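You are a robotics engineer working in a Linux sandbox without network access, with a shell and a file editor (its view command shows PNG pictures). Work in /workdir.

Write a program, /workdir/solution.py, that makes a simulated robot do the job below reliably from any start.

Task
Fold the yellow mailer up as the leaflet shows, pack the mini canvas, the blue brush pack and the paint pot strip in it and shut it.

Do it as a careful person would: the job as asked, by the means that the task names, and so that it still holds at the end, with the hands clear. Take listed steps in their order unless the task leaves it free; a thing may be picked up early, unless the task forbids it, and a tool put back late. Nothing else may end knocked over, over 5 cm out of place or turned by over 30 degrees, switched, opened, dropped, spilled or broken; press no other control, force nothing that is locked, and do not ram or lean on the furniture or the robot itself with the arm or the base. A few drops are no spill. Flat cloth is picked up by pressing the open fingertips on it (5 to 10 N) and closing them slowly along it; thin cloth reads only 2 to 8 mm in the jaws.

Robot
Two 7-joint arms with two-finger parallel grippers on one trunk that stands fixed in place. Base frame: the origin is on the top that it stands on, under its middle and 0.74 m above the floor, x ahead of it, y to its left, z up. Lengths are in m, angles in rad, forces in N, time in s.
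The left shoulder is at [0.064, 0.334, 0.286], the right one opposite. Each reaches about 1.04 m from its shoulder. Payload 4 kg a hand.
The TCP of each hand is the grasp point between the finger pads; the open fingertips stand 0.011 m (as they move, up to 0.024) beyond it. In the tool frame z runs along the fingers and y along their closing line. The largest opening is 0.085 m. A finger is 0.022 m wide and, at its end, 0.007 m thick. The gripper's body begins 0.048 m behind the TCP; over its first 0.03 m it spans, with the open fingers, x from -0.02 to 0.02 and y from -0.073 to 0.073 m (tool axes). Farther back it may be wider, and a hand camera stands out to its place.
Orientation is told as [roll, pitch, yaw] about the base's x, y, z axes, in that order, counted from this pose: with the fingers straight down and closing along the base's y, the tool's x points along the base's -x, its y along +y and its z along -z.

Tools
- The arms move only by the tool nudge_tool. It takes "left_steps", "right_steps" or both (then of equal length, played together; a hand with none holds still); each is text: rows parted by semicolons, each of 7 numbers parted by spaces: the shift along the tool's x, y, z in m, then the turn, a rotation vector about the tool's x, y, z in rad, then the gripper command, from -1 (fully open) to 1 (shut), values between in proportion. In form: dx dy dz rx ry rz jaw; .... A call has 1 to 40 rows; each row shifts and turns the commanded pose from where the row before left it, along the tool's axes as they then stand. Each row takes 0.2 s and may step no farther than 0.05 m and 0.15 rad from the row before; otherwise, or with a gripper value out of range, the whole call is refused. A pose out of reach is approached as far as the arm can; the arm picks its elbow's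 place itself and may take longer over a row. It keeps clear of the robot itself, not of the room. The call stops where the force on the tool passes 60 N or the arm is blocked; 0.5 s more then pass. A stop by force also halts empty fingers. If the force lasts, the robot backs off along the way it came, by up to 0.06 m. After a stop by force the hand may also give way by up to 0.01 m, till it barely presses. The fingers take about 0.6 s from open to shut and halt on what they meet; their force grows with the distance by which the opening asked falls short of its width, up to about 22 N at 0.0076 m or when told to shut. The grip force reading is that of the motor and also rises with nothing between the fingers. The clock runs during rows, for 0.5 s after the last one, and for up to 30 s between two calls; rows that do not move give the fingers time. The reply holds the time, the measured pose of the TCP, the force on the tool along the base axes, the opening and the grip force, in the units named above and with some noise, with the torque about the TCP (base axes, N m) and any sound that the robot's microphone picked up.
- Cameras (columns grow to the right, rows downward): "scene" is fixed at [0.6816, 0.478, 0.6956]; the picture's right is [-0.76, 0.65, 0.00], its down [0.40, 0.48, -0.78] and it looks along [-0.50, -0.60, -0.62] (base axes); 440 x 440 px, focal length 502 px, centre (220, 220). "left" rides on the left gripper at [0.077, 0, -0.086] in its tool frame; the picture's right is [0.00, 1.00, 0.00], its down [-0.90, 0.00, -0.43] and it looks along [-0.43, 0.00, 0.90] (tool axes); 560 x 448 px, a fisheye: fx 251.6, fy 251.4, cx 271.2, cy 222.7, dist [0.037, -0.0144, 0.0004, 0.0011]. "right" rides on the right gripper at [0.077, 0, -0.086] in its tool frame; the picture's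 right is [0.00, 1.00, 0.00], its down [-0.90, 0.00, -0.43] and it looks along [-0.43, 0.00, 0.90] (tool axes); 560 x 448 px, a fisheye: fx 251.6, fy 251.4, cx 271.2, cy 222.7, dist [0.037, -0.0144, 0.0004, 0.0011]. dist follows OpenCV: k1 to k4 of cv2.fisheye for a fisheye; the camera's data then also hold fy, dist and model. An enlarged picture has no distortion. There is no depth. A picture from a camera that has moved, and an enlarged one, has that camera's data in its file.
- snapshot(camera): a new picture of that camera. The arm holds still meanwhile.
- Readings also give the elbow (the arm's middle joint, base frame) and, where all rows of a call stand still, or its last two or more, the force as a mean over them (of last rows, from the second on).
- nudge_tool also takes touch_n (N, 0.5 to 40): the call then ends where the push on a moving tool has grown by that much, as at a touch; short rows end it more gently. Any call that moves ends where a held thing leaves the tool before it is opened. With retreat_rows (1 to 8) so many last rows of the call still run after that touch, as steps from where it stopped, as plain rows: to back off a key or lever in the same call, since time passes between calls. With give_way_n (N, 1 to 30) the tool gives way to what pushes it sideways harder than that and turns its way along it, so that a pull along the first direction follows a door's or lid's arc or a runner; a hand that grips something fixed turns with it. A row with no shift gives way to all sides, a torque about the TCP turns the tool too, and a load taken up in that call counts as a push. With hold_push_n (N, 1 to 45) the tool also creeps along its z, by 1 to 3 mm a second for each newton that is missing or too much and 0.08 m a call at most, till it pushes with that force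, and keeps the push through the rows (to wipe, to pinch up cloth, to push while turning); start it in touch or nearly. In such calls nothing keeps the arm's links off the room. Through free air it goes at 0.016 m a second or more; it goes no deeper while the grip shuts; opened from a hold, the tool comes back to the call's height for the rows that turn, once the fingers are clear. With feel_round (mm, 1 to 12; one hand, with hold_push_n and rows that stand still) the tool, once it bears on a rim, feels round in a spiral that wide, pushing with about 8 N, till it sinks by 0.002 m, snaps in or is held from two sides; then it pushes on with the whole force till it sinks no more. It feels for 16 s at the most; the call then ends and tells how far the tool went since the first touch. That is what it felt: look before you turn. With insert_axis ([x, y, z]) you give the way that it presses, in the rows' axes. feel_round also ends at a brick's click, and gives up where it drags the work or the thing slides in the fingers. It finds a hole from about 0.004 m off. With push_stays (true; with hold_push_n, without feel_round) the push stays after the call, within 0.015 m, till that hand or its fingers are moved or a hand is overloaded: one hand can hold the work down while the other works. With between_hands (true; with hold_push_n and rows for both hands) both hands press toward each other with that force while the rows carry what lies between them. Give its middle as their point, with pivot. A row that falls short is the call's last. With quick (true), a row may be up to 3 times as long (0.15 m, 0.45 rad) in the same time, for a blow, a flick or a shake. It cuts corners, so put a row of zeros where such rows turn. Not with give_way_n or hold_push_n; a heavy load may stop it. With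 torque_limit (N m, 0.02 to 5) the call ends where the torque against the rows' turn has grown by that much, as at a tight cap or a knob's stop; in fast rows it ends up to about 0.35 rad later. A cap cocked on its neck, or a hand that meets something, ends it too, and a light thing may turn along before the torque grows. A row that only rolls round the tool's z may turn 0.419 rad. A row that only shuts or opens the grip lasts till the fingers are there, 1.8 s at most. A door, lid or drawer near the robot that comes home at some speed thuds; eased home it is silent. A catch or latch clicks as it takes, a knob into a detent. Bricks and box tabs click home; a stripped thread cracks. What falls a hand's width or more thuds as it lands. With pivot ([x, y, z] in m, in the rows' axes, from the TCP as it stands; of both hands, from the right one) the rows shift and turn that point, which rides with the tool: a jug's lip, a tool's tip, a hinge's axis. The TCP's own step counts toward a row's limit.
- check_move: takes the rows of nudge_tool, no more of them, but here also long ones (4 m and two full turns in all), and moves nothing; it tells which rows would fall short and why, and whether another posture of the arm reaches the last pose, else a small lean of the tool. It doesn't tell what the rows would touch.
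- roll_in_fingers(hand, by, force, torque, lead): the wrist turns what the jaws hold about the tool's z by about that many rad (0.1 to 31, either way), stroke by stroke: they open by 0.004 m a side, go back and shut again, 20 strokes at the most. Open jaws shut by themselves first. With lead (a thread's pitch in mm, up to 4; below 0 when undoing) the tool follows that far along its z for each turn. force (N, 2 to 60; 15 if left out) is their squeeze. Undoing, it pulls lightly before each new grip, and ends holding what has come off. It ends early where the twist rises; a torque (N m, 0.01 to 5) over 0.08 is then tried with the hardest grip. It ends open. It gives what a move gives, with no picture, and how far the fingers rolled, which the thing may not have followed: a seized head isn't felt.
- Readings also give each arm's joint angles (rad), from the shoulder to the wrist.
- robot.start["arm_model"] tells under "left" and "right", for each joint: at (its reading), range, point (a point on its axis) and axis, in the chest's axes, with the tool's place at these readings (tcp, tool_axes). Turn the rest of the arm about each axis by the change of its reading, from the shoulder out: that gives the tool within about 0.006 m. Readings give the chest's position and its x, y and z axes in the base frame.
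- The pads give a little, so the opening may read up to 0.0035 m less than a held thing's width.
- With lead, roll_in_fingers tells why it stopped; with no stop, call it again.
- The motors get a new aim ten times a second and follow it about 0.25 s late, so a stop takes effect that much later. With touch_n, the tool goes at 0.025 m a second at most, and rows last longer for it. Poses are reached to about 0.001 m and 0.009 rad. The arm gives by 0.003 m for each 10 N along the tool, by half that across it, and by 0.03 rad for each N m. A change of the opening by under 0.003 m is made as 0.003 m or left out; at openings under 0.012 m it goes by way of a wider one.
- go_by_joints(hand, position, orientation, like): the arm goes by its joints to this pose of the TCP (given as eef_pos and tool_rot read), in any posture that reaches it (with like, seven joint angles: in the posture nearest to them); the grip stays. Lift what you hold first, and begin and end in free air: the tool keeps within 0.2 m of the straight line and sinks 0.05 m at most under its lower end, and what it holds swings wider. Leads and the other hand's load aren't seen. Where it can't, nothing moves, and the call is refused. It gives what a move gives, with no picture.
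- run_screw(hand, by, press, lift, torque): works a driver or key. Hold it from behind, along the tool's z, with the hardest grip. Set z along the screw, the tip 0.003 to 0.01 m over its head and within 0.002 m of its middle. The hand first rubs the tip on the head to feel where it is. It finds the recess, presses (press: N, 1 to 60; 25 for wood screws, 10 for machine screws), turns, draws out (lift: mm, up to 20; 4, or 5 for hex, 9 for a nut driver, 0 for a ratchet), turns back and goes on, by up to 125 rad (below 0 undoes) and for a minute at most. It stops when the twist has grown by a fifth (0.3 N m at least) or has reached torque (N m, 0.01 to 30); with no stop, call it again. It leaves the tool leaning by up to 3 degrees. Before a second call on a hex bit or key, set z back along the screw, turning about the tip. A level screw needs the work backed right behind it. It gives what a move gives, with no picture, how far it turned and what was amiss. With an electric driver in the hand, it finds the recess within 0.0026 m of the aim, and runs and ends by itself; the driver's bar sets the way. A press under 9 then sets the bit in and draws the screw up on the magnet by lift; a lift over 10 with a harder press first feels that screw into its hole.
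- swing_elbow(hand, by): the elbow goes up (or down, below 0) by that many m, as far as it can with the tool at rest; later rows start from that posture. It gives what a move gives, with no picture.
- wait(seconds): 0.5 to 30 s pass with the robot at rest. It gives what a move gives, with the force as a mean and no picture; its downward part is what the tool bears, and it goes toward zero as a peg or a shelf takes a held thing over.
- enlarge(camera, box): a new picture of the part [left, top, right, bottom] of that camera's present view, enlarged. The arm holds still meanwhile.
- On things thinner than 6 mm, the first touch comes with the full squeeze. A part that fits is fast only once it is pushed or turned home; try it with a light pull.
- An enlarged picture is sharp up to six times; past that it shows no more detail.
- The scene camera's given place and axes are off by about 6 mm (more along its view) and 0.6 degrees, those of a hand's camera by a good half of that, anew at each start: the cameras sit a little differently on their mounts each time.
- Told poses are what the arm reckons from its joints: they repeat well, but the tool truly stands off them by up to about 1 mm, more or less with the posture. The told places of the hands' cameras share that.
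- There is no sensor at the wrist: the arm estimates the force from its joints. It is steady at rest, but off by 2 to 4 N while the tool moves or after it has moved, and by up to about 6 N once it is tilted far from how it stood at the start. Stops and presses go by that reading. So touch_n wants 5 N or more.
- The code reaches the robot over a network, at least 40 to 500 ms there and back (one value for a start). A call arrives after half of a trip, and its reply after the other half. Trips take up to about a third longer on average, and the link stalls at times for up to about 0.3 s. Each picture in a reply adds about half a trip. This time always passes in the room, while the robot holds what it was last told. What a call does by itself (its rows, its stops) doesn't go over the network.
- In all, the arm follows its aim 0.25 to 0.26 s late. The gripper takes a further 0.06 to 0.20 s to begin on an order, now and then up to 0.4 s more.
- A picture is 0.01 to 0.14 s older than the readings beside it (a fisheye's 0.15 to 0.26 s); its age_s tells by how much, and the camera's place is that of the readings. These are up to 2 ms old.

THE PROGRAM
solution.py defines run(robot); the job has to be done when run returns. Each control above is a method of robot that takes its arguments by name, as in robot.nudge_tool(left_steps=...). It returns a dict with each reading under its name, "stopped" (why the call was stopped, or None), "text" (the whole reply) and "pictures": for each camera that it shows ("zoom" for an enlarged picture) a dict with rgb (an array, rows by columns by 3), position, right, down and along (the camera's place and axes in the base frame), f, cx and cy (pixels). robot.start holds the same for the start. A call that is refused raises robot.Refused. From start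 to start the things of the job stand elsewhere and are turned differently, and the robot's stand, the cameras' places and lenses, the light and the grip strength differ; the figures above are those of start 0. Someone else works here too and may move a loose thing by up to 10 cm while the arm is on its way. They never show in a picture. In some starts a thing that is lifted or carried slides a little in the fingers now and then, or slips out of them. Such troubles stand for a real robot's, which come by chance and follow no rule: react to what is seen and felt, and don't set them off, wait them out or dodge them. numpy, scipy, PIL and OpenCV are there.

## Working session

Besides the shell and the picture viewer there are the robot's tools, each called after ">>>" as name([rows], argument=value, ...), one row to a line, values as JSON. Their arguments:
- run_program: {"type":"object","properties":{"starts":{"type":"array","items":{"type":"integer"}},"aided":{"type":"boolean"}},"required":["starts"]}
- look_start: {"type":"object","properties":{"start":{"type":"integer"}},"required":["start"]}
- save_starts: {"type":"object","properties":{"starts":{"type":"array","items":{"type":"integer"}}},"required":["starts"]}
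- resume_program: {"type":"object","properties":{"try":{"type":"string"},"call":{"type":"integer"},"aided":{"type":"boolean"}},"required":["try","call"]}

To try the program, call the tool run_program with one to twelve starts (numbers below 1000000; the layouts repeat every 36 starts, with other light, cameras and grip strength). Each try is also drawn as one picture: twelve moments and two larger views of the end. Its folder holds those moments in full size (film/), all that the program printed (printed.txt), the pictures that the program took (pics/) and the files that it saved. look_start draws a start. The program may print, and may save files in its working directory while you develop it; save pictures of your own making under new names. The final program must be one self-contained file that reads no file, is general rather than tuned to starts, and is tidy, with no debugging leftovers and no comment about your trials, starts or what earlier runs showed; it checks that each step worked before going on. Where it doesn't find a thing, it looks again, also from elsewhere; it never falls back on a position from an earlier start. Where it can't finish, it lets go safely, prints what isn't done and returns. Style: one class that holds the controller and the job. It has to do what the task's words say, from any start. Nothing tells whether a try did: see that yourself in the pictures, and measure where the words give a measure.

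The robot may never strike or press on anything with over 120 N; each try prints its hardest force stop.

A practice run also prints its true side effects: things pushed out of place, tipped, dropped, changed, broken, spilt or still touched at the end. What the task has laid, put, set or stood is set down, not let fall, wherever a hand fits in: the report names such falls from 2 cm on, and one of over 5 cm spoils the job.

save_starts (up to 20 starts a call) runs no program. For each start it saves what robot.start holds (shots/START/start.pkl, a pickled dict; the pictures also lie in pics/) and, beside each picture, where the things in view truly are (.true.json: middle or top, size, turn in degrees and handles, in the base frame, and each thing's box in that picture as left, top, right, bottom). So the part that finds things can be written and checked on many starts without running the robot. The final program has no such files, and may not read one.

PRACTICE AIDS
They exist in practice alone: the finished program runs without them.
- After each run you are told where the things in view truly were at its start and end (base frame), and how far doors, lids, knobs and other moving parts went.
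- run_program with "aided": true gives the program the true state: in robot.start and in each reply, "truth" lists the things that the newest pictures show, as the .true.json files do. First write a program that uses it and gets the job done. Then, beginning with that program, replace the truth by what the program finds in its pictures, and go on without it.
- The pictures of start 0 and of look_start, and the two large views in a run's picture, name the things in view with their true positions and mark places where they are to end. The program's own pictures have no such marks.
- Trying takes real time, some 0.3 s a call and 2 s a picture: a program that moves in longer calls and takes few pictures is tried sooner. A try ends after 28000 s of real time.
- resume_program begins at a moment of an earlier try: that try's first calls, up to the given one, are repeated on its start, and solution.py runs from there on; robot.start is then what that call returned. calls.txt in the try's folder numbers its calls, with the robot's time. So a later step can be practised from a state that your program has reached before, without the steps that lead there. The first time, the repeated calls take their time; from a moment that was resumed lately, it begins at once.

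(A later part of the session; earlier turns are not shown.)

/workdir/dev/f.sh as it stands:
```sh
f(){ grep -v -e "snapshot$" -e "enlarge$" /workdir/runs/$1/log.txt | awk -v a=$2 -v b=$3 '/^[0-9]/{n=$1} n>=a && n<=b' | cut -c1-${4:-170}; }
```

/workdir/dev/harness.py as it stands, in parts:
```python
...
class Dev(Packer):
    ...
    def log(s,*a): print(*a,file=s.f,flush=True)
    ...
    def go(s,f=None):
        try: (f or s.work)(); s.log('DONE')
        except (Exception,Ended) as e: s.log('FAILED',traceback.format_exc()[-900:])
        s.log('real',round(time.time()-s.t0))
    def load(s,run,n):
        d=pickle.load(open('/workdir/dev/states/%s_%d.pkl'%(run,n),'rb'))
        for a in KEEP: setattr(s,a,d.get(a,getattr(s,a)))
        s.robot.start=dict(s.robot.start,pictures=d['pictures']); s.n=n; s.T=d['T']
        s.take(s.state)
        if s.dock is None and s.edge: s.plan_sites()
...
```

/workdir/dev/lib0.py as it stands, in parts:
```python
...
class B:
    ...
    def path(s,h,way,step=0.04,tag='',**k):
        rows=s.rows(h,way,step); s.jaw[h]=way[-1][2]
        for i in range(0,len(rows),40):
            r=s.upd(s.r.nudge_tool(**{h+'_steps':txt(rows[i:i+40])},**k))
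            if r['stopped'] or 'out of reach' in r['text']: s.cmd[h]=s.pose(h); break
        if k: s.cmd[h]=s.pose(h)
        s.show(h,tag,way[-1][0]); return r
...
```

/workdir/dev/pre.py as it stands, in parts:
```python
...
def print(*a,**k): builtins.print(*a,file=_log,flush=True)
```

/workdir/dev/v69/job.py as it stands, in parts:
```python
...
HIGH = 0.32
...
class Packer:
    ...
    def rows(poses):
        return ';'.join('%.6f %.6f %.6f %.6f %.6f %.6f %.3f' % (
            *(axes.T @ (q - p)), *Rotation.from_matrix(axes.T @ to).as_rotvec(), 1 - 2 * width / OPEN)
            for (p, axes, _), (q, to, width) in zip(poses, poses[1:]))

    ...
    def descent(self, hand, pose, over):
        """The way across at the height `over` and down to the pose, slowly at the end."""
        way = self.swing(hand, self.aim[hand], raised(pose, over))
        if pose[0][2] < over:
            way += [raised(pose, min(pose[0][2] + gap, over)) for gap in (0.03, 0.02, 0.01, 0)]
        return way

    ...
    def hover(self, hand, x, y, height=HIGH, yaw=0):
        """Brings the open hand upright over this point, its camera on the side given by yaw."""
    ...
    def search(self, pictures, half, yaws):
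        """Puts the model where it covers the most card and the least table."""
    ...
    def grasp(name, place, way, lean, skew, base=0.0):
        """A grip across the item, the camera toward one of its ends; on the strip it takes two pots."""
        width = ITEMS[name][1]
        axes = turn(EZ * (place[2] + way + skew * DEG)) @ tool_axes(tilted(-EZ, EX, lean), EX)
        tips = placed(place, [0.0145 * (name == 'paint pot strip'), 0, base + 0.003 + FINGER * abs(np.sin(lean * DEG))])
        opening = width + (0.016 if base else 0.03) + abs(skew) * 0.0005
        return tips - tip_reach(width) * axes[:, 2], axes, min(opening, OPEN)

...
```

View /tmp/m.png

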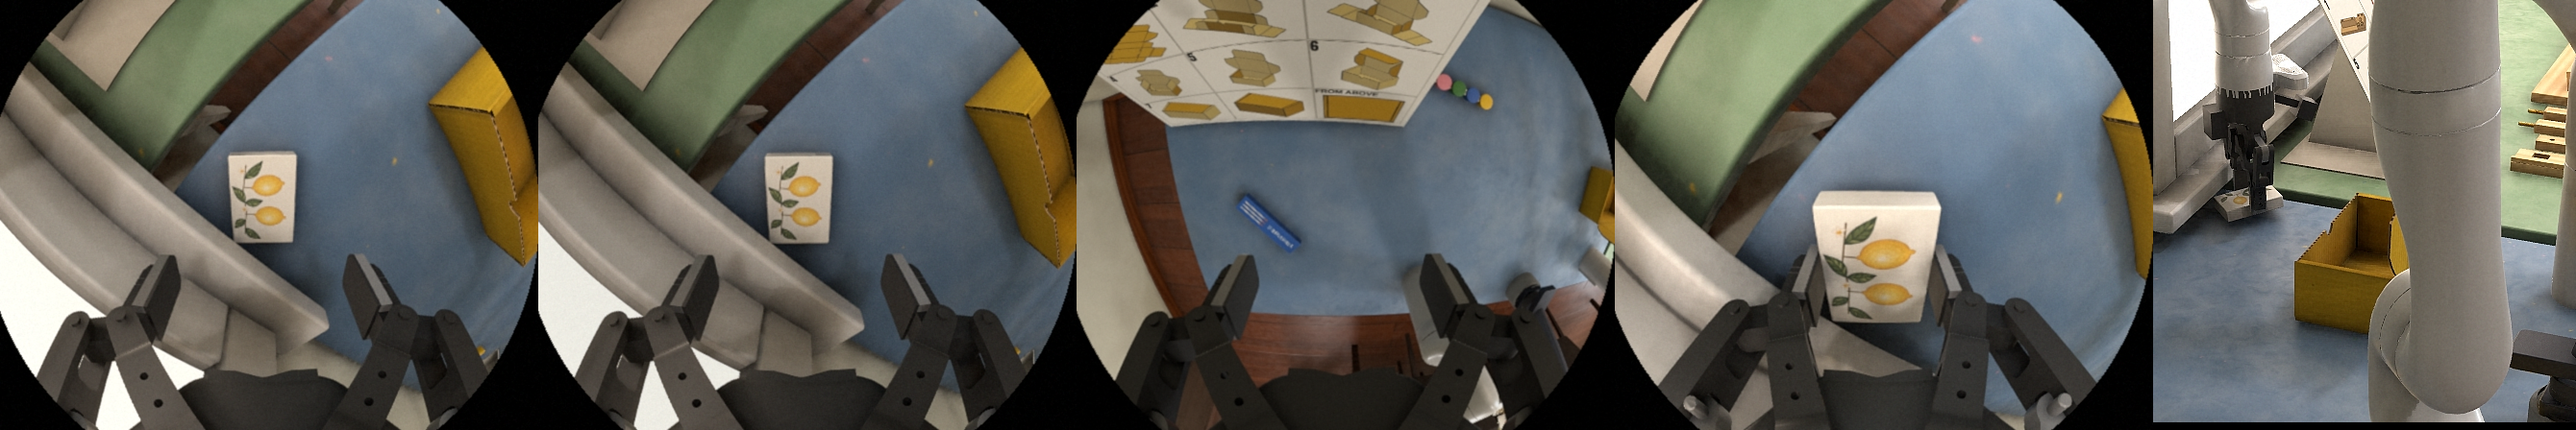

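View /workdir/runs/069_start220/film/11_839s.png

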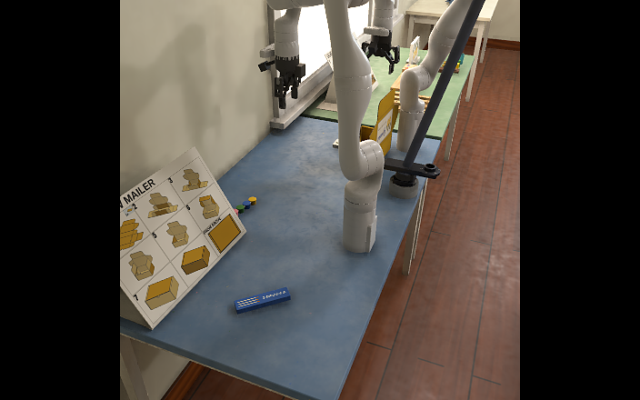

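```bash
cd /workdir; grep -n -E "canvas|CHOSE" runs/069_start220/log.txt | cut -c1-200 | head -30; . dev/f.sh; f 069_start213 300 400 210 | head -120
```

```text
1:1 1 rise<survey L tip[208 597 309] e[0 0 0] F[0 0 -2] w85.0 box(157, 109, -95, 0) canvas[431 -129 8 -9 0] brush[212 650 8 -137 0] pot[70 -230 9 178 0]
30:FIND mini canvas 0.86 [365. 325. 302.] [-66. 454. -48.]
31:FIND mini canvas 1.27 [ 430. -131.  352.] [-1. -2.  0.]
32:FIND mini canvas 0.83 [ -2.  95. 268.] [-432.  224.  -82.]
33:FIND mini canvas 1.21 [ 432. -136.  173.] [ 1. -7.  2.]
34:FIND mini canvas 1.37 [ 432. -130.  352.] [ 1. -1.  0.]
47:FIND mini canvas 1.25 [ 430. -131.  352.] [-1. -2.  0.]
48:FIND mini canvas 1.37 [ 432. -130.  352.] [ 1. -1.  0.]
54:CHOSE right [ 0.432 -0.13   0.023] ((0, 0, 0),) n 18 top 0.32
57:FIND mini canvas 1.33 [ 432. -130.  352.] [ 1. -1.  0.]
60:42 116 grip<pick R tip[216 295 1] e[2 1 -2] F[0 0 1] w54.3 canvas[431 -132 8 -8 0]
61:43 117 pick<clear R tip[216 295 21] e[2 1 -2] F[0 1 -1] w54.3 canvas[432 -132 28 -8 0]
63:CHOSE right [ 0.54  -0.385  0.32 ] (array([ 0.54 , -0.385,  3.927]),) n 31 top 0.32
64:45 127 put_aside<clear R tip[461 416 46] e[2 -7 -3] F[-2 -14 3] w54.0 canvas[533 -385 54 -134 1]
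65:46 128 set_down<put_aside R tip[464 416 13] e[4 -7 -2] F[1 -14 4] w54.0 canvas[533 -387 21 -135 1]
66:47 130 set_down<put_aside R tip[463 422 5] e[3 -1 8] F[0 -3 1] w54.0 STOP stopped in row 4 (right hand): the force on the tool changed by as much as was asked; the commanded pose now l canvas[539 -
67:48 131 grip<set_down R tip[462 421 11] e[-2 -1 -1] F[-2 -5 1] w78.3 canvas[538 -387 8 -136 0]
76:FIND mini canvas 1.22 [ 536. -386.  226.] [-2.  1.  2.]
83:CHOSE right [ 0.075 -0.224  0.028] ((0, 45, 20),) n 42 top 0.32
93:CHOSE right [0.465 0.312 0.32 ] (array([0.46  , 0.315 , 1.5708]),) n 20 top 0.32
107:FIND mini canvas 1.22 [ 536. -386.  226.] [-2.  1.  2.]
173:FIND mini canvas 1.29 [ 536. -388.  224.] [-2. -1.  0.]
465:CHOSE right [ 0.536 -0.388  0.023] ((0, 0, 0),) n 28 top 0.32
468:FIND mini canvas 1.28 [ 536. -388.  224.] [-2. -1.  0.]
474:CHOSE right [ 0.536 -0.388  0.023] ((0, 0, 0),) n 28 top 0.32
477:FIND mini canvas 1.28 [ 536. -388.  224.] [-2. -1.  0.]
481:398 781 pick<pack R tip[-149 -231 14] e[-1 3 -9] F[0 -5 -16] w54.0 canvas[535 -387 17 -136 6]
486:402 788 put_in<pack R tip[-151 -169 49] e[-1 1 0] F[0 -2 1] w54.0 canvas[468 -389 50 0 23]
491:406 790 put_in<pack R tip[-1 0 93] e[0 2 -1] F[1 -2 1] w54.0 fw=91 bw=90 box(200, -194, 86, 0) canvas[299 -239 95 0 23]
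492:407 792 set_down<put_in R tip[-1 -1 21] e[-1 1 3] F[-2 -3 12] w54.0 lwt=90 box(196, -193, 85, 0) canvas[300 -240 22 0 21]
300 630 slide<fold_tray R tip[-264 7 45] e[-1 0 0] F[2 0 1] w9.7 box(351, -360, 90, 0)
301 632 slide<fold_tray R tip[-101 -5 47] e[-1 0 0] F[1 0 1] w40.5 box(350, -360, 90, 0)
302 634 rise<slide R tip[-100 -5 178] e[0 0 1] F[1 1 1] w40.5
FIT slide<fold_tray<fold 452 [-0.9  0.6  0.4] rbe 85/89 row 41/44
306 637 approach<fold_tray R tip[-100 0 175] e[0 0 -1] F[0 -1 1] w15.6
FIT approach<fold_tray<fold 445 [-0.7  0.7  0.4] rfe 93/90 rbe 84/89 row 41/44
310 642 approach<fold_tray R tip[-100 0 10] e[0 0 0] F[1 1 2] w15.6
311 645 press<fold_tray R tip[-101 -1 5] e[-1 -1 -5] F[2 5 28] w15.6
312 647 approach<roll_side L tip[270 0 232] e[0 0 1] F[2 -2 0] w83.2
313 648 raise_elbow<approach swing_elbow left [0. 0.4 -0.7 2.1 -0.9 0.4 0.2] -> [0.2 0.4 -0.5 2.1 -1.1 0.5 0.2] ['left hand out of reach, approached as far as the arm can: row 1']
FIT approach<roll_side<lock_side 308 [-1.5  0.7  0.3] rfe 94/90 rbe 85/89
317 653 approach<roll_side L tip[270 0 58] e[0 0 -1] F[3 -1 2] w83.2 row=41 box(351, -361, 90, 1)
318 662 roll_side<lock_side L tip[101 1 28] e[-3 1 1] F[-5 -3 0] w9.7 liw=87 riw=108 row=90 rwt=72 box(351, -360, 91, 0)
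319 663 grip<roll_side L tip[101 1 28] e[-3 1 1] F[-4 -3 2] w9.7
320 665 grip<roll_side L tip[101 1 28] e[-4 1 1] F[-1 0 -1] w16.5 riw=104 rwt=76 box(351, -360, 91, 1)
321 667 lock_side<fold_tray L tip[100 -1 9] e[0 -1 -1] F[0 -1 1] w16.5
322 669 press<lock_side L tip[98 -1 5] e[-1 -1 -5] F[9 2 18] w16.5 ['heard: click, click'] riw=92 rwt=88 box(351, -360, 91, 0)
323 672 press<lock_side L tip[98 -2 5] e[-2 -1 8] F[13 4 28] w16.5 riw=88 rwt=91
324 674 rise<hover L tip[99 -1 234] e[0 -1 -5] F[0 1 1] w16.5 fw=89
325 677 raise_elbow<unwind swing_elbow left [0.9 1.1 -1.1 0.4 -2.2 -1.8 1.8] -> [1. 1. -0.5 0.4 -2.8 -1.7 1.9] ['left hand out of reach, approached as far as the arm can: row 1'] lwt=93
326 691 unwind<hover go_by_joints left [1. 1. -0.5 0.4 -2.8 -1.7 1.9] -> [1.1 1. 0.2 0.4 -0.1 1.7 -1.1] ['the right wrist leant on something, up to 9 N'] tf=41 box(355, -359, 88, 1)
327 694 hover<withdraw L tip[301 -33 309] e[1 0 0] F[1 0 1] w85.0 box(355, -359, 89, 1)
328 696 rise<hover R tip[-99 0 299] e[0 0 4] F[0 0 1] w15.6 tf=38 l=-2 box(343, -367, 82, 0)
329 698 hover<withdraw R tip[-300 -29 308] e[0 -1 -1] F[0 -1 1] w85.0
330 701 unwind<hover go_by_joints right [-0.5 0.4 0.5 1.4 -0.2 1.4 1. ] -> [-0.7 0.4 0.2 1.4 -0.1 1.4 0.9]
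331 706 approach<slide R tip[0 -65 176] e[0 0 -1] F[0 -1 2] w40.5
FIT approach<slide<bring 393 [ 0.8 -0.7  0.1] tf 0/38
335 710 approach<slide R tip[0 -63 40] e[0 1 0] F[0 0 2] w40.5
336 712 pinch<slide R tip[1 -64 39] e[1 1 0] F[0 0 1] w2.9
337 715 slide<bring R tip[128 -2 40] e[0 1 0] F[-1 0 1] w2.9 box(299, -241, 90, 0)
338 717 slide<bring R tip[0 -64 42] e[0 1 1] F[0 0 1] w40.0 box(300, -241, 90, 0)
339 718 rise<slide R tip[0 -64 178] e[0 0 1] F[2 0 1] w40.0
FIT slide<bring<pack 348 [ 0.6 -0.  -0.3] tf 0/38
343 725 hover<park L tip[761 -44 309] e[0 2 0] F[0 0 1] w85.0
344 728 unwind<hover go_by_joints left [-0.1 0.1 0.5 1.7 -0.1 1.3 0.7] -> [-0.7 0.1 -0.1 1.7 0. 1.3 0.6]
345 729 rise<hover R tip[2 -65 296] e[1 -1 -1] F[1 1 1] w40.0
346 734 hover<park R tip[-281 -52 309] e[-1 0 1] F[1 -1 1] w84.7
347 737 unwind<hover go_by_joints right [-0.1 0.1 0.6 1.7 -0.1 1.3 0.7] -> [-0.7 0.1 -0.2 1.7 0. 1.3 0.6]
348 737 reaches<choose check_move ['every row is in reach']
CHOSE right [ 0.501 -0.665  0.023] ((3.141592653589793, 0, 0),) n 11 top 0.32
349 741 pick<pack R tip[-421 -205 108] e[2 -1 0] F[1 0 2] w84.7
FIND mini canvas 1.34 [ 501. -665.  134.] [-1. -1. -0.]
351 744 pick<pack R tip[-422 -205 34] e[2 -1 0] F[2 1 1] w84.7
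352 746 pick<pack R tip[-422 -205 12] e[2 -1 -1] F[1 0 2] w84.7
353 748 grip<pick R tip[-422 -205 3] e[2 -1 0] F[1 0 3] w53.9
354 749 pick<pack R tip[-421 -205 22] e[2 -1 -1] F[2 0 0] w53.9 canvas[503 -663 28 135 0]
FIT put_in<pack 262 [-1.4 -0.4  0.1] tf 0/38
358 754 put_in<pack R tip[-198 -171 50] e[2 -1 0] F[0 1 0] w53.9 canvas[472 -440 55 -180 0]
FIT put_in<pack 354 [-1.4 -0.3  0.2] tf 0/38
362 759 put_in<pack R tip[1 -1 95] e[1 1 1] F[0 -1 0] w53.9 box(299, -241, 90, 2) canvas[302 -241 101 -180 0]
363 760 set_down<put_in R tip[1 -1 19] e[1 1 1] F[0 -1 1] w53.9 canvas[302 -241 24 -180 0]
364 762 set_down<put_in R tip[1 -2 6] e[1 0 6] F[0 1 1] w53.9 STOP stopped in row 5 (right hand): the force on the tool changed by as much as was asked; the commanded pose now l box(299, -240, 90, 0) canvas[302
365 763 grip<set_down R tip[1 -2 7] e[0 0 0] F[0 1 1] w62.7
366 765 rise<set_down R tip[2 -1 131] e[1 1 0] F[1 0 0] w62.7 tf=34 box(298, -240, 90, 3) canvas[302 -241 15 -180 3]
FIND mini canvas 1.32 [ 299. -242.  182.] [-3. -1.  2.]
368 767 rise<hover R tip[1 -2 302] e[-1 -1 1] F[1 -1 1] w62.7 l=0 box(299, -240, 90, 0) canvas[302 -241 11 -180 0]
369 770 hover<park R tip[-277 -49 309] e[0 0 0] F[2 0 1] w84.7
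370 770 reaches<choose check_move ['every row is in reach']
CHOSE right [0.218 0.226 0.026] ((0, 0, 0),) n 30 top 0.32
371 778 pick<pack R tip[468 80 97] e[-1 0 -5] F[1 0 2] w64.0
FIND blue brush pack 1.46 [215. 231. 123.] [ 0.  0. -0.]
FIND blue brush pack 0.89 [215. 233. 123.] [ 0.  2. -0.]
373 781 pick<pack R tip[472 84 25] e[-1 0 -5] F[1 -1 2] w64.0
374 783 pick<pack R tip[472 84 3] e[-2 1 -5] F[1 -1 2] w64.0
375 784 grip<pick R tip[473 84 0] e[-1 0 -3] F[1 -2 4] w33.2
376 786 pick<pack R tip[472 84 18] e[-2 0 -5] F[0 0 0] w33.2 brush[214 230 26 123 0]
FIT put_in<pack 275 [-1.7 -0.4  0.6] tf 0/34
380 790 put_in<pack R tip[268 -10 43] e[-2 0 -3] F[1 1 0] w33.2 brush[307 27 51 91 0]
FIT put_in<pack 195 [-1.8 -0.4  0.5] tf 0/34
384 795 put_in<pack R tip[-2 -2 90] e[-2 0 -1] F[1 0 1] w33.2 tf=38 box(290, -255, 96, 0) canvas[293 -254 11 -174 0] brush[301 -242 98 90 0]
385 796 set_down<put_in R tip[-3 -2 32] e[-3 0 -2] F[1 -1 0] w33.2 brush[301 -244 40 90 0]
386 798 set_down<put_in R tip[-2 -2 19] e[-2 0 3] F[1 0 3] w33.2 STOP stopped in row 5 (right hand): the force on the tool changed by as much as was asked; the commanded pose now l box(291, -254, 95, 0) brush[3
387 799 grip<set_down R tip[-2 -2 20] e[0 0 0] F[1 0 3] w42.5 box(295, -254, 95, 0) canvas[298 -253 11 -175 0] brush[304 -243 27 90 0]
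388 801 rise<set_down R tip[-2 -2 128] e[0 0 0] F[1 -1 -1] w42.5 l=-2 tf=35 box(289, -253, 96, 0) canvas[293 -252 11 -174 0] brush[298 -242 27 91 0]
FIND blue brush pack 1.16 [ 298. -242.   92.] [-0.  0.  0.]
390 803 rise<hover R tip[-3 -2 297] e[-1 0 -1] F[1 0 0] w42.5 tf=32 box(287, -253, 96, 0)
391 807 hover<park R tip[-278 -49 308] e[0 -1 -1] F[1 0 1] w85.0
392 807 reaches<choose check_move ['every row is in reach']
CHOSE right [ 0.088 -0.567  0.029] ((0, -15, 0),) n 14 top 0.32
393 811 pick<pack R tip[-320 218 102] e[0 0 1] F[1 -1 1] w57.2
FIND paint pot strip 1.32 [  71. -552.  316.] [ 1. -1. -0.]
395 814 pick<pack R tip[-320 221 32] e[0 0 0] F[1 -1 1] w57.2
396 816 pick<pack R tip[-319 221 11] e[0 1 1] F[-1 0 1] w57.2
397 818 grip<pick R tip[-319 222 7] e[0 1 1] F[-1 0 2] w26.8
398 819 pick<pack R tip[-318 222 27] e[0 1 1] F[1 -2 0] w26.8 pot[70 -551 29 -45 0]
399 819 reaches<choose check_move ['every row is in reach']
CHOSE right [ 0.155 -0.62   0.32 ] (array([ 0.14  , -0.605 ,  5.4978]),) n 5 top 0.32
400 826 put_aside<pack R tip[-372 154 49] e[0 1 2] F[0 0 0] w26.8 pot[138 -604 51 -45 0]
```

```bash
cd /workdir; grep -H -E "(go_by_joints|swing_elbow) (left|right) \[[^]]* -[0-9.]+ [-0-9.]+\] ->" runs/06*/log.txt runs/05*/log.txt | awk '{print}' | python3 -c "
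import sys,re
for l in sys.stdin:
    m=re.search(r'\[([^\]]*)\] ->',l); q=[float(x) for x in m.group(1).split()]
    if q[5]<0: print(l[5:230].rstrip())
"; . dev/f.sh; f 069_start213 400 560 190 | grep -v -e FIND -e CHOSE | tail -70
```

```text
064_start105/log.txt:321 698 raise_elbow<unwind swing_elbow left [0.3 0.7 -1.1 1.2 -2.5 -1.6 1.8] -> [0.8 0.5 -0.2 1.2 -3.1 -1.5 2.2] ['left hand out of reach, approached as far as the arm can: row 1']
064_start105/log.txt:339 733 raise_elbow<unwind swing_elbow left [-1.6 0.7 -1.8 1.7 -2.4 -1.6 2.9] -> [-1.6 0.6 -1.7 1.7 -2.6 -1.5 3.1] ['left hand out of reach, approached as far as the arm can: row 1']
064_start105/log.txt:340 747 unwind<hover go_by_joints left [-1.6 0.6 -1.7 1.7 -2.6 -1.5 3.1] -> [-0.8 0.1 -0.2 1.7 0. 1.3 0.6]
064_start114/log.txt:366 667 raise_elbow<unwind swing_elbow left [-0.5 0.4 -1.4 1.6 -2.7 -1.4 2.2] -> [-0.1 0.2 -0.8 1.6 -3. -1.3 2.5] ['left hand out of reach, approached as far as the arm can: row 1']
064_start114/log.txt:367 681 unwind<hover go_by_joints left [-0.1 0.2 -0.8 1.6 -3. -1.3 2.5] -> [0.4 0.1 -0.1 1.7 0. 1.3 -0.5]
064_start129/log.txt:377 701 raise_elbow<unwind swing_elbow left [-0.4 0.3 -1.2 1.6 -2.8 -1.4 2.3] -> [-0.3 0.3 -1. 1.6 -2.9 -1.4 2.4] ['left hand out of reach, approached as far as the arm can: row 1']
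064_start129/log.txt:378 717 unwind<hover go_by_joints left [-0.3 0.3 -1. 1.6 -2.9 -1.4 2.4] -> [0.4 0.1 -0.1 1.7 0. 1.3 -0.5]
065_start145/log.txt:265 586 raise_elbow<unwind swing_elbow left [-0.5 0.5 -1.5 1.6 -2.6 -1.5 2.1] -> [-0.3 0.3 -1. 1.6 -2.9 -1.4 2.4] ['left hand out of reach, approached as far as the arm can: row 1']
065_start145/log.txt:266 598 unwind<hover go_by_joints left [-0.3 0.3 -1. 1.6 -2.9 -1.4 2.4] -> [0.4 0.1 -0.1 1.7 0. 1.3 -0.5]
065_start171/log.txt:348 644 raise_elbow<unwind swing_elbow left [-0.5 0.5 -1.5 1.6 -2.7 -1.4 2.2] -> [-0.1 0.2 -0.7 1.7 -3. -1.3 2.5] ['left hand out of reach, approached as far as the arm can: row 1']
065_start171/log.txt:365 671 raise_elbow<unwind swing_elbow left [-1.6 0.6 -1.7 1.7 -2.6 -1.5 3.1] -> [-1.6 0.6 -1.6 1.7 -2.6 -1.5 3.1] ['left hand out of reach, approached as far as the arm can: row 1']
065_start171/log.txt:366 683 unwind<hover go_by_joints left [-1.6 0.6 -1.6 1.7 -2.6 -1.5 3.1] -> [-0.7 0.1 -0.2 1.7 0. 1.3 0.6]
065_start179/log.txt:326 754 unwind<hover go_by_joints left [0.1 0.2 -0.5 1.7 -3.1 -1.3 2.5] -> [0.5 0.1 0. 1.7 0. 1.3 -0.5]
067_start173/log.txt:323 702 raise_elbow<unwind swing_elbow right [0.1 0.4 1.5 1.6 2.7 -1.5 -2.5] -> [-0.1 0.2 1. 1.6 2.9 -1.4 -2.8] ['right hand out of reach, approached as far as the arm can: row 1']
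067_start173/log.txt:324 715 unwind<hover go_by_joints right [-0.1 0.2 1. 1.6 2.9 -1.4 -2.8] -> [-0.9 0.2 0. 1.6 0. 1.3 0.1]
069_start213/log.txt:325 677 raise_elbow<unwind swing_elbow left [0.9 1.1 -1.1 0.4 -2.2 -1.8 1.8] -> [1. 1. -0.5 0.4 -2.8 -1.7 1.9] ['left hand out of reach, approached as far as the arm can: row 1'] lwt=93
069_start213/log.txt:326 691 unwind<hover go_by_joints left [1. 1. -0.5 0.4 -2.8 -1.7 1.9] -> [1.1 1. 0.2 0.4 -0.1 1.7 -1.1] ['the right wrist leant on something, up to 9 N'] tf=41 box(355, -359, 88, 1)
069_start220/log.txt:363 694 raise_elbow<unwind swing_elbow left [0.3 0.7 -1.4 1.3 -2.4 -1.7 1.6] -> [0.6 0.5 -0.5 1.3 -2.9 -1.5 2. ] ['left hand out of reach, approached as far as the arm can: row 1']
069_start221/log.txt:401 766 raise_elbow<unwind swing_elbow left [0.4 0.7 -1.1 1.2 -2.6 -1.6 1.7] -> [0.7 0.5 -0.5 1.2 -2.9 -1.5 2. ] ['left hand out of reach, approached as far as the arm can: row 1']
069_start222/log.txt:368 713 raise_elbow<unwind swing_elbow left [0.3 0.7 -1.3 1.3 -2.5 -1.6 1.7] -> [0.8 0.4 -0.3 1.3 -3. -1.4 2.1] ['left hand out of reach, approached as far as the arm can: row 1']
069_start222/log.txt:369 727 unwind<hover go_by_joints left [0.8 0.4 -0.3 1.3 -3. -1.4 2.1] -> [1. 0.4 0.1 1.3 -0. 1.4 -0.9]
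069_start229/log.txt:379 682 raise_elbow<unwind swing_elbow left [0.3 0.8 -1.4 1.2 -2.4 -1.7 1.6] -> [0.7 0.5 -0.4 1.2 -3. -1.5 2.1] ['left hand out of reach, approached as far as the arm can: row 1']
069_start229/log.txt:380 694 unwind<hover go_by_joints left [0.7 0.5 -0.4 1.2 -3. -1.5 2.1] -> [1. 0.4 0.2 1.3 -0.1 1.5 -0.9]
069_start230/log.txt:352 716 raise_elbow<unwind swing_elbow left [0.6 0.9 -1.3 0.9 -2.3 -1.8 1.7] -> [0.9 0.7 -0.3 0.9 -3. -1.6 2. ] ['left hand out of reach, approached as far as the arm can: row 1']
069_start231/log.txt:373 696 raise_elbow<unwind swing_elbow left [0.4 0.8 -1.3 1.2 -2.4 -1.7 1.6] -> [0.8 0.5 -0.3 1.2 -3. -1.5 2.1] ['left hand out of reach, approached as far as the arm can: row 1']
069_start231/log.txt:374 708 unwind<hover go_by_joints left [0.8 0.5 -0.3 1.2 -3. -1.5 2.1] -> [1.1 0.5 0.3 1.2 -0.2 1.5 -0.8]
069_start233/log.txt:377 757 raise_elbow<unwind swing_elbow left [0.8 0.9 -1. 0.6 -2.3 -1.8 1.8] -> [1. 0.8 -0.2 0.6 -3. -1.7 2. ] ['left hand out of reach, approached as far as the arm can: row 1']
069_start237/log.txt:398 867 raise_elbow<unwind swing_elbow left [0.5 0.5 -0.8 1.4 -2.8 -1.5 1.8] -> [0.9 0.4 -0.2 1.4 -3.1 -1.4 2.1] ['left hand out of reach, approached as far as the arm can: row 1']
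069_start237/log.txt:399 880 unwind<hover go_by_joints left [0.9 0.4 -0.2 1.4 -3.1 -1.4 2.1] -> [1.1 0.3 0.1 1.4 -0. 1.4 -1. ]
054_start44/log.txt:424 941 raise_elbow<unwind swing_elbow right [-1.6 0.7 -1.8 1.7 -2.4 -1.7 2.9] -> [-1.6 0.6 -1.7 1.7 -2.6 -1.5 3. ] ['right hand out of reach, approached as far as the arm can: row 1']
FIT approach<hold_tuck<shut 584 [ 0.9  0.5 -0.4] tf 3/15
457 935 approach<hold_tuck R tip[-25 68 236] e[0 0 0] F[0 0 1] w60.5
458 936 pinch<hold_tuck R tip[-25 68 237] e[0 0 1] F[0 0 3] w2.9 tf=2 box(273, -248, 103, 0)
459 941 approach<fold_wing L tip[136 99 197] e[1 1 1] F[3 -3 1] w19.6 box(274, -248, 103, 0)
FIT approach<fold_wing<shut 386 [ 0.5  1.4 -0.3] llw 95/98
463 945 approach<fold_wing L tip[135 98 145] e[-1 -1 0] F[1 -3 1] w19.6
464 948 fold_wing<shut L tip[64 62 145] e[0 -1 0] F[4 -3 -2] w70.8 rlw=132 tf=8 l=-5 box(289, -247, 102, 3) canvas[291 -245 15 -167 3] brush[294 -234 31 98 3] pot[290 -249 48 103 3]
465 951 fold_wing<shut L tip[55 61 144] e[0 -1 -1] F[1 -3 1] w10.3 rlw=170 tf=4 box(279, -247, 103, 0) canvas[281 -245 11 -167 0] brush[285 -234 27 98 0] pot[282 -249 44 103 0]
466 955 fold_wing<shut wait
467 957 fold_wing<shut L tip[135 34 145] e[0 -1 0] F[2 -2 -2] w85.0 rlw=99
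468 958 rise<shut L tip[135 34 191] e[0 -1 -1] F[-1 -3 1] w85.0
FIT measure<measure<shut 380 [ 0.5  1.3 -0.2] llw 94/98
MEASURE ('wing', 1) 99 true 99.3 [0, 3065, 2421, 1731, 1013, 740, 803, 626, 462, 294, 102, 0, 43, 49]
472 968 approach<hold_rim L tip[109 -10 183] e[0 0 0] F[1 -2 1] w60.1 box(280, -247, 103, 0)
FIT approach<hold_rim<shut 366 [ 0.4  1.  -0.2] llw 94/98
476 972 approach<hold_rim L tip[108 -10 83] e[-1 0 0] F[2 -2 0] w60.1
477 975 press<hold_rim L tip[107 -10 74] e[-2 0 -9] F[5 -1 16] w62.0
478 978 crease_tuck<shut R tip[-25 143 165] e[0 1 2] F[4 -1 5] w2.9 tf=112 l=-54 bw=86
479 981 crease_tuck<shut wait
480 983 crease_tuck<shut R tip[-25 111 216] e[0 0 0] F[4 0 1] w3.3 tf=57 l=-29 bw=89
481 984 grip<crease_tuck R tip[-25 111 218] e[0 0 0] F[2 0 1] w40.0
482 986 crease_tuck<shut R tip[-25 84 272] e[0 0 1] F[1 -1 1] w40.0
FIT measure<measure<shut 400 [-0.5 -0.  -0.4] llw 95/98
MEASURE tuck 58 true 56.7 [0, 5392, 5482, 5394, 5079, 3952, 1330, 59, 881, 1675, 1958, 1830, 1637, 1595]
486 989 rise<approach R tip[-24 85 279] e[0 0 -1] F[1 -2 0] w40.0
487 992 approach<tuck_in R tip[-11 137 281] e[-1 -15 0] F[1 0 1] w54.8 STOP stopped in row 4 (right hand): the arm was blocked (arm near the robot's body); the commanded pose is now the 
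PRINT Trying the fold again: the right hand was stopped in row 4 (right hand): the arm was blocked (arm near the robot's body); the commanded pose is now the measured one.
488 993 grip<shut R tip[-11 136 281] e[0 0 0] F[1 0 1] w54.8
FIT measure<measure<shut 428 [-0.4 -0.1 -0.3] 
MEASURE lid -27 true -29.0 [0, 20576, 28265, 33305, 34601, 33540, 31280, 28028, 24554, 21222, 18054, 17649, 17628, 17735]
492 997 approach<tuck_in R tip[-11 150 280] e[-1 -1 -1] F[0 0 1] w54.8
FIT approach<tuck_in<shut 403 [-0.9  0.1 -0.2] 
496 1001 approach<tuck_in R tip[-9 151 275] e[1 1 33] F[1 1 2] w54.8 ["right hand out of reach, approached as far as the arm can: row 3 (row 3: the arm would meet the robot's body; short by 
PRINT Trying the fold again: the right hand fell short.
497 1002 grip<shut R tip[-9 151 275] e[0 0 0] F[1 1 2] w54.8
FIT measure<measure<shut 404 [-0.9 -0.3 -0.3] 
MEASURE lid -27 true -29.0 [0, 21254, 28372, 32674, 33436, 31960, 29748, 26349, 22796, 19417, 16232, 16078, 16054, 16160]
501 1005 rise<approach R tip[-9 151 280] e[0 0 0] F[1 0 1] w54.8
502 1006 approach<tuck_in R tip[-10 150 280] e[0 -1 0] F[1 0 1] w54.8
FIT approach<tuck_in<shut 411 [-1.2 -0.1 -0.3] 
506 1010 approach<tuck_in R tip[-10 151 277] e[0 0 35] F[1 0 2] w54.8 ["right hand out of reach, approached as far as the arm can: row 2 (row 2: the arm would meet the robot's body; short by
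PRINT Trying the fold again: the right hand fell short.
507 1011 grip<shut R tip[-10 151 277] e[0 0 0] F[1 0 2] w54.8
FIT measure<measure<shut 399 [-1.1 -0.2 -0.3] 
MEASURE lid -27 true -29.0 [0, 20986, 28086, 32511, 33197, 31821, 29656, 26333, 22817, 19468, 16333, 16159, 16131, 16237]
511 1014 approach<tuck_in R tip[-10 150 280] e[0 -1 0] F[0 0 1] w54.8
FIT approach<tuck_in<shut 407 [-1.3 -0.3 -0.3] llw 102/98
515 1018 approach<tuck_in R tip[-11 151 278] e[-1 1 35] F[0 0 0] w54.8 ["right hand out of reach, approached as far as the arm can: row 2 (row 2: the arm would meet the robot's body; short b
PRINT Trying the fold again: the right hand fell short.
516 1019 grip<shut R tip[-10 151 278] e[0 0 0] F[0 0 0] w54.8
FIT measure<measure<shut 400 [-1.4 -0.3 -0.3] llw 102/98
MEASURE lid -27 true -29.0 [0, 20813, 27875, 32147, 32846, 31450, 29310, 26000, 22466, 19158, 16012, 15848, 15838, 15931]
FAILED Traceback (most recent call last):
  File "/workdir/dev/job.py", line 1306, in work
    step()
    ~~~~^^
  File "/workdir/dev/job.py", line 941, in shut
    self.crease('right', 'lid', self.tuck_in, 82)
    ~~~~~~~~~~~^^^^^^^^^^^^^^^^^^^^^^^^^^^^^^^^^^
  File "/workdir/dev/job.py", line 662, in crease
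    raise RuntimeError('the fold %s does not stay' % (name,))
RuntimeError: the fold lid does not stay

520 1022 grip<let_go L tip[113 -8 72] e[1 1 -7] F[3 -1 1] w81.6 box(281, -248, 103, 0)
521 1024 rise<let_go L tip[112 -10 303] e[0 -1 -7] F[3 -2 0] w81.2
522 1026 grip<let_go R tip[-10 149 283] e[0 -1 0] F[0 -2 0] w74.8
523 1027 rise<let_go R tip[-10 150 306] e[0 0 0] F[0 -1 0] w74.8
PRINT Not done: shutting it (the fold lid does not stay).
DONE
real 1469
```

```bash
cd /workdir; . dev/f.sh; f 069_start209 285 325 260; grep -n canvas runs/069_start209/log.txt | head -3 | cut -c1-200; ls runs | grep 066; grep -n -A12 CHOSE runs/066_start*/log.txt | cut -c1-200 | head -60
```

```text
285 594 rise<slide R tip[0 -64 177] e[0 0 0] F[-1 2 1] w40.1
FIT slide<bring<pack 465 [-0.3  1.2 -0. ] 
289 600 hover<park L tip[760 -50 309] e[1 0 0] F[-1 0 1] w85.0
290 601 rise<hover R tip[-1 -65 297] e[0 0 -1] F[-1 0 -1] w40.1
291 606 hover<park R tip[-281 -51 310] e[0 -1 2] F[0 1 2] w85.0
292 606 reaches<choose check_move ['right hand would fall short: row 14, 15, 16, 17 (row 14: the arm would meet the other arm; short by 0.025 m and 0.0 rad; no clear posture reaches the last pose from here; it does with the tool turned ']
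293 606 reaches<choose check_move ['right hand would fall short: row 14, 15, 16, 17 (row 14: the arm would meet the other arm; short by 0.025 m and 0.07 rad; another posture of the arm reaches the last pose)']
294 606 reaches<choose check_move ["left hand would fall short: row 11, 12, 13, 14 (row 11: the arm would meet the robot's body; short by 0.013 m and 0.087 rad; no clear posture reaches the last pose from here; it does with the tool tur"]
295 606 reaches<choose check_move ['right hand would fall short: row 14, 15, 16, 17 (row 14: the arm would meet the other arm; short by 0.025 m and 0.07 rad; another posture of the arm reaches the last pose)']
296 606 reaches<choose check_move ['right hand would fall short: row 14, 15, 16, 17 (row 14: the arm would meet the other arm; short by 0.014 m and 0.035 rad; no clear posture reaches the last pose from here; it does with the tool turne']
297 606 reaches<choose check_move ['right hand would fall short: row 14, 15, 16, 17 (row 14: the arm would meet the other arm; short by 0.021 m and 0.0 rad; no clear posture reaches the last pose from here; it does with the tool turned ']
298 606 reaches<choose check_move ['right hand would fall short: row 15, 16, 17, 18 (row 15: the arm would meet the other arm; short by 0.007 m and 0.0 rad; no clear posture reaches the last pose from here; it does with the tool turned ']
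299 606 reaches<choose check_move ['right hand would fall short: row 15, 16, 17, 18 (row 15: the arm would meet the other arm; short by 0.006 m and 0.017 rad; no clear posture reaches the last pose from here; it does with the tool turne']
300 606 reaches<choose check_move ['right hand would fall short: row 15, 16, 17 (row 15: the arm would meet the other arm; short by 0.02 m and 0.052 rad; no clear posture reaches the last pose from here; it does with the tool turned by ']
301 606 reaches<choose check_move ['right hand would fall short: row 14, 15, 16 (row 14: the arm would meet the other arm; short by 0.042 m and 0.105 rad; no clear posture reaches the last pose from here; it does with the tool turned by']
302 606 reaches<choose check_move ['right hand would fall short: row 14, 15, 16 (row 14: the arm would meet the other arm; short by 0.041 m and 0.017 rad; no clear posture reaches the last pose from here; it does with the tool turned by']
303 606 reaches<choose check_move ['right hand would fall short: row 15, 16, 17 (row 15: the arm would meet the other arm; short by 0.025 m and 0.07 rad; no clear posture reaches the last pose from here; it does with the tool turned by ']
304 606 reaches<choose check_move ["left hand would fall short: row 13, 14 (row 13: the arm would meet the robot's body; short by 0.265 m and 0.192 rad; no clear posture reaches the last pose from here; it does with the tool turned by ["]
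305 606 reaches<choose check_move ['right hand would fall short: row 15, 16, 17 (row 15: the arm would meet the other arm; short by 0.029 m and 0.07 rad; no clear posture reaches the last pose from here; it does with the tool turned by ']
306 606 reaches<choose check_move ['right hand would fall short: row 16, 17 (row 16: the arm would meet the other arm; short by 0.205 m and 0.0 rad; no clear posture reaches the last pose from here; it does with the tool turned by [0.22']
307 606 reaches<choose check_move ['right hand would fall short: row 16, 17, 18 (row 16: the arm would meet the other arm; short by 0.048 m and 0.122 rad; no clear posture reaches the last pose from here; it does with the tool turned by']
308 606 reaches<choose check_move ['right hand would fall short: row 14, 15, 16, 17 (row 14: the arm would meet the other arm; short by 0.01 m and 0.0 rad; another posture of the arm reaches the last pose)']
309 606 reaches<choose check_move ['right hand would fall short: row 14, 15, 16, 17 (row 14: the arm would meet the other arm; short by 0.011 m and 0.035 rad; another posture of the arm reaches the last pose)']
310 606 reaches<choose check_move ['left hand would fall short: row 13, 14 (row 13: joint 4 at its end (1 is at the shoulder); short by 0.067 m and 0.035 rad; no clear posture reaches the last pose from here; it does with the tool turne']
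311 606 reaches<choose check_move ['right hand would fall short: row 17, 18 (row 17: the arm would meet the other arm; short by 0.256 m and 0.14 rad; no clear posture reaches the last pose from here; it does with the tool turned by [0.4']
312 606 reaches<choose check_move ['right hand would fall short: row 14, 15, 16, 17 (row 14: the arm would meet the other arm; short by 0.005 m and 0.017 rad; another posture of the arm reaches the last pose)']
313 606 reaches<choose check_move ['right hand would fall short: row 14, 15, 16, 17 (row 14: the arm would meet the other arm; short by 0.014 m and 0.0 rad; another posture of the arm reaches the last pose)']
314 606 reaches<choose check_move ['right hand would fall short: row 17, 18 (row 17: the arm would meet the other arm; short by 0.255 m and 0.14 rad; no clear posture reaches the last pose from here; it does with the tool turned by [0.3']
315 606 reaches<choose check_move ["left hand would fall short: row 13, 14, 15, 16, 17, 18, 19 (row 13: the arm would meet the robot's body; short by 0.013 m and 0.087 rad; no clear posture reaches the last pose from here)"]
316 606 reaches<choose check_move ["left hand would fall short: row 14, 15 (row 14: the arm would meet the robot's body; short by 0.234 m and 0.157 rad; no clear posture reaches the last pose from here; it does with the tool turned by ["]
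317 606 reaches<choose check_move ['right hand would fall short: row 15, 16, 17 (row 15: the arm would meet the other arm; short by 0.077 m and 0.175 rad; another posture of the arm reaches the last pose)']
318 606 reaches<choose check_move ['right hand would fall short: row 15, 16, 17 (row 15: the arm would meet the other arm; short by 0.088 m and 0.035 rad; another posture of the arm reaches the last pose)']
319 606 reaches<choose check_move ['left hand would fall short: row 13, 14 (row 13: joint 4 at its end (1 is at the shoulder); short by 0.065 m and 0.0 rad; no clear posture reaches the last pose from here; it does with the tool turned ']
320 606 reaches<choose check_move ['left hand would fall short: row 13, 14 (row 13: joint 4 at its end (1 is at the shoulder); short by 0.082 m and 0.035 rad; no clear posture reaches the last pose from here; it does with the tool turne']
321 606 reaches<choose check_move ['left hand would fall short: row 18, 19 (row 18: joint 4 at its end (1 is at the shoulder); short by 0.141 m and 0.0 rad; no clear posture reaches the last pose from here; it does with the tool turned ']
FAILED ~~~~~~~~~~~^^^^^^
  File "/workdir/dev/job.py", line 1020, in plan_grasp
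    return self.choose((hand, self.descent(hand, pose, HIGH), style)
           ~~~~~~~~~~~^^^^^^^^^^^^^^^^^^^^^^^^^^^^^^^^^^^^^^^^^^^^^^
                       for _, hand, pose, style in sorted(candidates, key=first))
                       ^^^^^^^^^^^^^^^^^^^^^^^^^^^^^^^^^^^^^^^^^^^^^^^^^^^^^^^^^^
  File "/workdir/dev/harness.py", line 113, in choose
    r=super().choose(c); s.log('CHOSE',r[0],np.round(r[1][-1][0],3),r[2:],'n',len(r[1]),'top %.2f'%max(p[0][2] for p in r[1])); return r
  File "/workdir/dev/job.py", line 997, in choose
    raise RuntimeError('no hand reaches there')
RuntimeError: no hand reaches there

322 619 grip<let_go L tip[760 -50 309] e[1 1 0] F[0 0 0] w85.0
323 620 grip<let_go R tip[-280 -51 311] e[0 0 0] F[0 1 2] w85.0
PRINT Not done: packing the three things, shutting it (no hand reaches there).
DONE
real 948
1:1 1 rise<survey L tip[204 68 309] e[-1 0 1] F[-1 -2 0] w85.0 box(283, -69, 115, 0) canvas[16 223 8 10 0] brush[155 -568 8 -159 0] pot[172 319 9 88 0]
30:FIND mini canvas 1.31 [ 16. 224.  10.] [0. 1. 0.]
31:FIND mini canvas 0.80 [ 335. -674.   18.] [ 319. -897.    8.]
066_start173
11:CHOSE right [0.017 0.223 0.023] ((3.141592653589793, 0, 20),) n 32 top 0.32
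12-317 576 pick<pack R tip[462 281 105] e[0 -4 -3] F[1 1 -2] w85.0 rbe=90
13-318 576 pick<pack snapshot
14-FIND mini canvas 1.35 [ 17. 224.  10.] [1. 1. 0.]
15-319 578 pick<pack R tip[463 281 32] e[0 -4 -3] F[0 1 -2] w85.0
16-320 579 pick<pack R tip[463 280 9] e[-1 -4 -3] F[1 0 0] w85.0
17-321 581 grip<pick R tip[463 281 2] e[0 -4 -3] F[0 0 2] w63.1
18-322 582 pick<pack R tip[463 281 21] e[0 -4 -4] F[1 0 -2] w63.1 canvas[16 223 27 12 0]
19-323 582 reaches<choose check_move ['every row is in reach']
20:CHOSE right [0.14  0.135 0.32 ] (array([0.14  , 0.135 , 4.7124]),) n 19 top 0.32
21-324 588 put_aside<pack R tip[374 157 49] e[-1 -4 -3] F[1 1 -1] w63.1 canvas[145 139 54 -107 0]
22-325 589 set_down<put_aside R tip[374 158 14] e[0 -4 -3] F[1 0 -1] w63.1 canvas[145 139 20 -107 1]
23-326 591 set_down<put_aside R tip[374 158 2] e[0 -4 3] F[1 0 0] w62.5 STOP stopped in row 5 (right hand): the force on the tool changed by as much as was asked; the commanded pose now l canvas[145 1
24-327 592 grip<set_down R tip[374 158 7] e[0 0 0] F[1 0 -1] w79.6
25-328 593 rise<set_down R tip[374 158 137] e[0 0 1] F[0 1 -2] w79.6
26-329 595 rise<hover R tip[373 157 306] e[-1 0 0] F[0 0 -2] w79.6
27-330 600 hover<park R tip[-281 -47 310] e[-1 3 1] F[1 1 -2] w85.0
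28-331 603 unwind<hover go_by_joints right [-0.2 0.1 0.4 1.7 -0. 1.3 0.6] -> [-0.7 0.1 -0.1 1.7 0. 1.3 0.6]
29-332 603 reaches<choose check_move ['every row is in reach']
30:CHOSE right [0.14  0.135 0.023] ((3.141592653589793, 0, 0),) n 29 top 0.32
31-333 610 pick<pack R tip[375 159 111] e[1 -3 2] F[0 1 -1] w85.0
32-334 610 pick<pack snapshot
33-FIND mini canvas 1.36 [145. 138. 255.] [ 0. -1.  0.]
34-335 612 rise<hover R tip[375 160 311] e[0 -2 2] F[1 2 -3] w85.0
35-336 618 hover<park R tip[-280 -50 313] e[0 0 4] F[1 1 -2] w85.0
36-337 618 reaches<choose check_move ['every row is in reach']
37:CHOSE right [0.145 0.138 0.023] ((3.141592653589793, 0, 0),) n 29 top 0.32
38-338 625 pick<pack R tip[379 155 108] e[1 -1 -1] F[1 0 -1] w85.0
39-339 625 pick<pack snapshot
40-FIND mini canvas 1.36 [145. 138. 255.] [ 0. -1.  0.]
41-340 627 pick<pack R tip[379 155 33] e[1 -1 -1] F[2 0 -2] w85.0
42-341 629 pick<pack R tip[379 155 11] e[1 -1 -1] F[1 0 -2] w85.0
43-342 631 grip<pick R tip[379 155 2] e[1 -1 -1] F[2 0 -2] w53.9
44-343 632 pick<pack R tip[379 155 23] e[1 -1 0] F[1 0 -2] w53.9 canvas[146 138 29 -106 0]
45-344 632 put_in<pack snapshot
46-345 632 put_in<pack snapshot
47-346 632 put_in<pack enlarge
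48-FIT put_in<pack<f 349 [ 1.6  1.3 -0.1] 
49-347 637 put_in<pack R tip[270 -12 49] e[0 -2 0] F[2 1 -1] w53.9 canvas[311 31 55 179 1]
--
64:CHOSE right [ 0.166 -0.564  0.029] ((0, 25, 0),) n 27 top 0.32
65-360 657 pick<pack R tip[-328 141 104] e[0 0 0] F[0 0 -1] w64.0
66-361 657 pick<pack snapshot
67-FIND blue brush pack 1.59 [ 156. -567.  202.] [2. 1. 0.]
68-FIND blue brush pack 0.99 [ 155. -568.  202.] [ 0. -0.  0.]
69-362 660 pick<pack R tip[-327 141 35] e[0 0 0] F[-1 1 -1] w64.0
70-363 661 pick<pack R tip[-328 140 13] e[0 0 0] F[1 1 -1] w64.0
71-364 662 grip<pick R tip[-329 143 8] e[0 0 0] F[1 1 -1] w33.7
72-365 663 pick<pack R tip[-328 142 28] e[0 -1 1] F[1 2 -2] w33.7 brush[156 -567 29 -159 0]
73-366 663 reaches<choose check_move ['every row is in reach']
74:CHOSE right [ 0.273 -0.678  0.32 ] (array([ 0.28  , -0.685 ,  5.4978]),) n 24 top 0.32
75-367 672 put_aside<pack R tip[-447 18 50] e[0 -1 1] F[1 1 -2] w33.7 brush[282 -686 50 -46 0]
76-368 672 set_down<put_aside R tip[-446 18 20] e[0 -1 0] F[1 1 -2] w33.7 brush[282 -686 20 -45 0]
77-369 674 set_down<put_aside R tip[-446 18 8] e[0 -1 6] F[0 1 0] w33.7 STOP stopped in row 5 (right hand): the force on the tool changed by as much as was asked; the commanded pose now l brush[282 -6
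78-370 675 grip<set_down R tip[-445 19 12] e[0 0 0] F[0 1 -1] w59.6
79-371 678 rise<set_down R tip[-444 19 133] e[1 0 0] F[1 1 -2] w59.6
80-372 680 rise<hover R tip[-446 19 303] e[-1 -1 0] F[0 0 -2] w59.6
81-373 682 hover<park R tip[-407 -3 309] e[-123 51 -1] F[0 1 -1] w85.0 ['right hand out of reach, approached as far as the arm can: row 3 (row 3: joint 5 at its end (1 is at the shoulder); short by 0.
82-FAILED (); s.shut()
83-             ~~~~~~^^
```

```bash
cd /workdir; cat dev/state.py; cat dev/wrapper.py; NOCHEAT=1 JOB=v69 python dev/state.py 069_start209 291; ls dev/states | tail -5
cat > solution.py <<'E'
import sys; sys.path.insert(0,'/workdir/dev')
from harness import *
def run(robot):
    s=Dev(robot); s.load('069_start209',291)
    def table():
        name='mini canvas'
        for way,lean,skew in itertools.product((0,np.pi),(0,-15,15,25),(0,-20,20,30)):
            pose=s.grasp(name,s.items[name],way,lean,skew)
            w=s.descent('right',pose,HIGH); w=[s.aim['right']]+w[::-(len(w)//20+1)][::-1]
            t=robot.check_move(right_steps=s.rows(w))['text']
            s.log(round(way),lean,skew,len(w)-1,t[:330])
    def f():
        table()
        s.hover('left',0.25,0.85,yaw=0.8); s.log(s.state['left_joint angles'])
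        table()
    s.go(f)
E
```

```text
import sys,os; sys.path.insert(0,'/workdir/dev')
from harness import *
run=sys.argv[1]; ns=[int(a) for a in sys.argv[2:]]
os.makedirs("/tmp/rep"+run,exist_ok=True); os.chdir("/tmp/rep"+run)
class D(Dev):
    def call(s,name,**k):
        if s.n in ns:
            pickle.dump(dict({a:getattr(s,a,None) for a in KEEP},T=s.T,pictures=s.robot.start['pictures']),open('/workdir/dev/states/%s_%d.pkl'%(run,s.n),'wb'))
        return super().call(name,**k)
s=D(None,run,max(ns)); s.cheat='truth' in s.robot.start and not os.environ.get('NOCHEAT'); s.go()
os.system('tail -4 log.txt')
import sys; sys.path.insert(0,'/workdir/dev')
from harness import *
def run(robot):
    Dev(robot).go()
                    ^^^^^^^^^^^^^
harness.Ended

real 57
survey_057_start88.pkl
survey_057_start90.pkl
survey_063_start78.pkl
survey_063_start93.pkl
surveys.pkl
```

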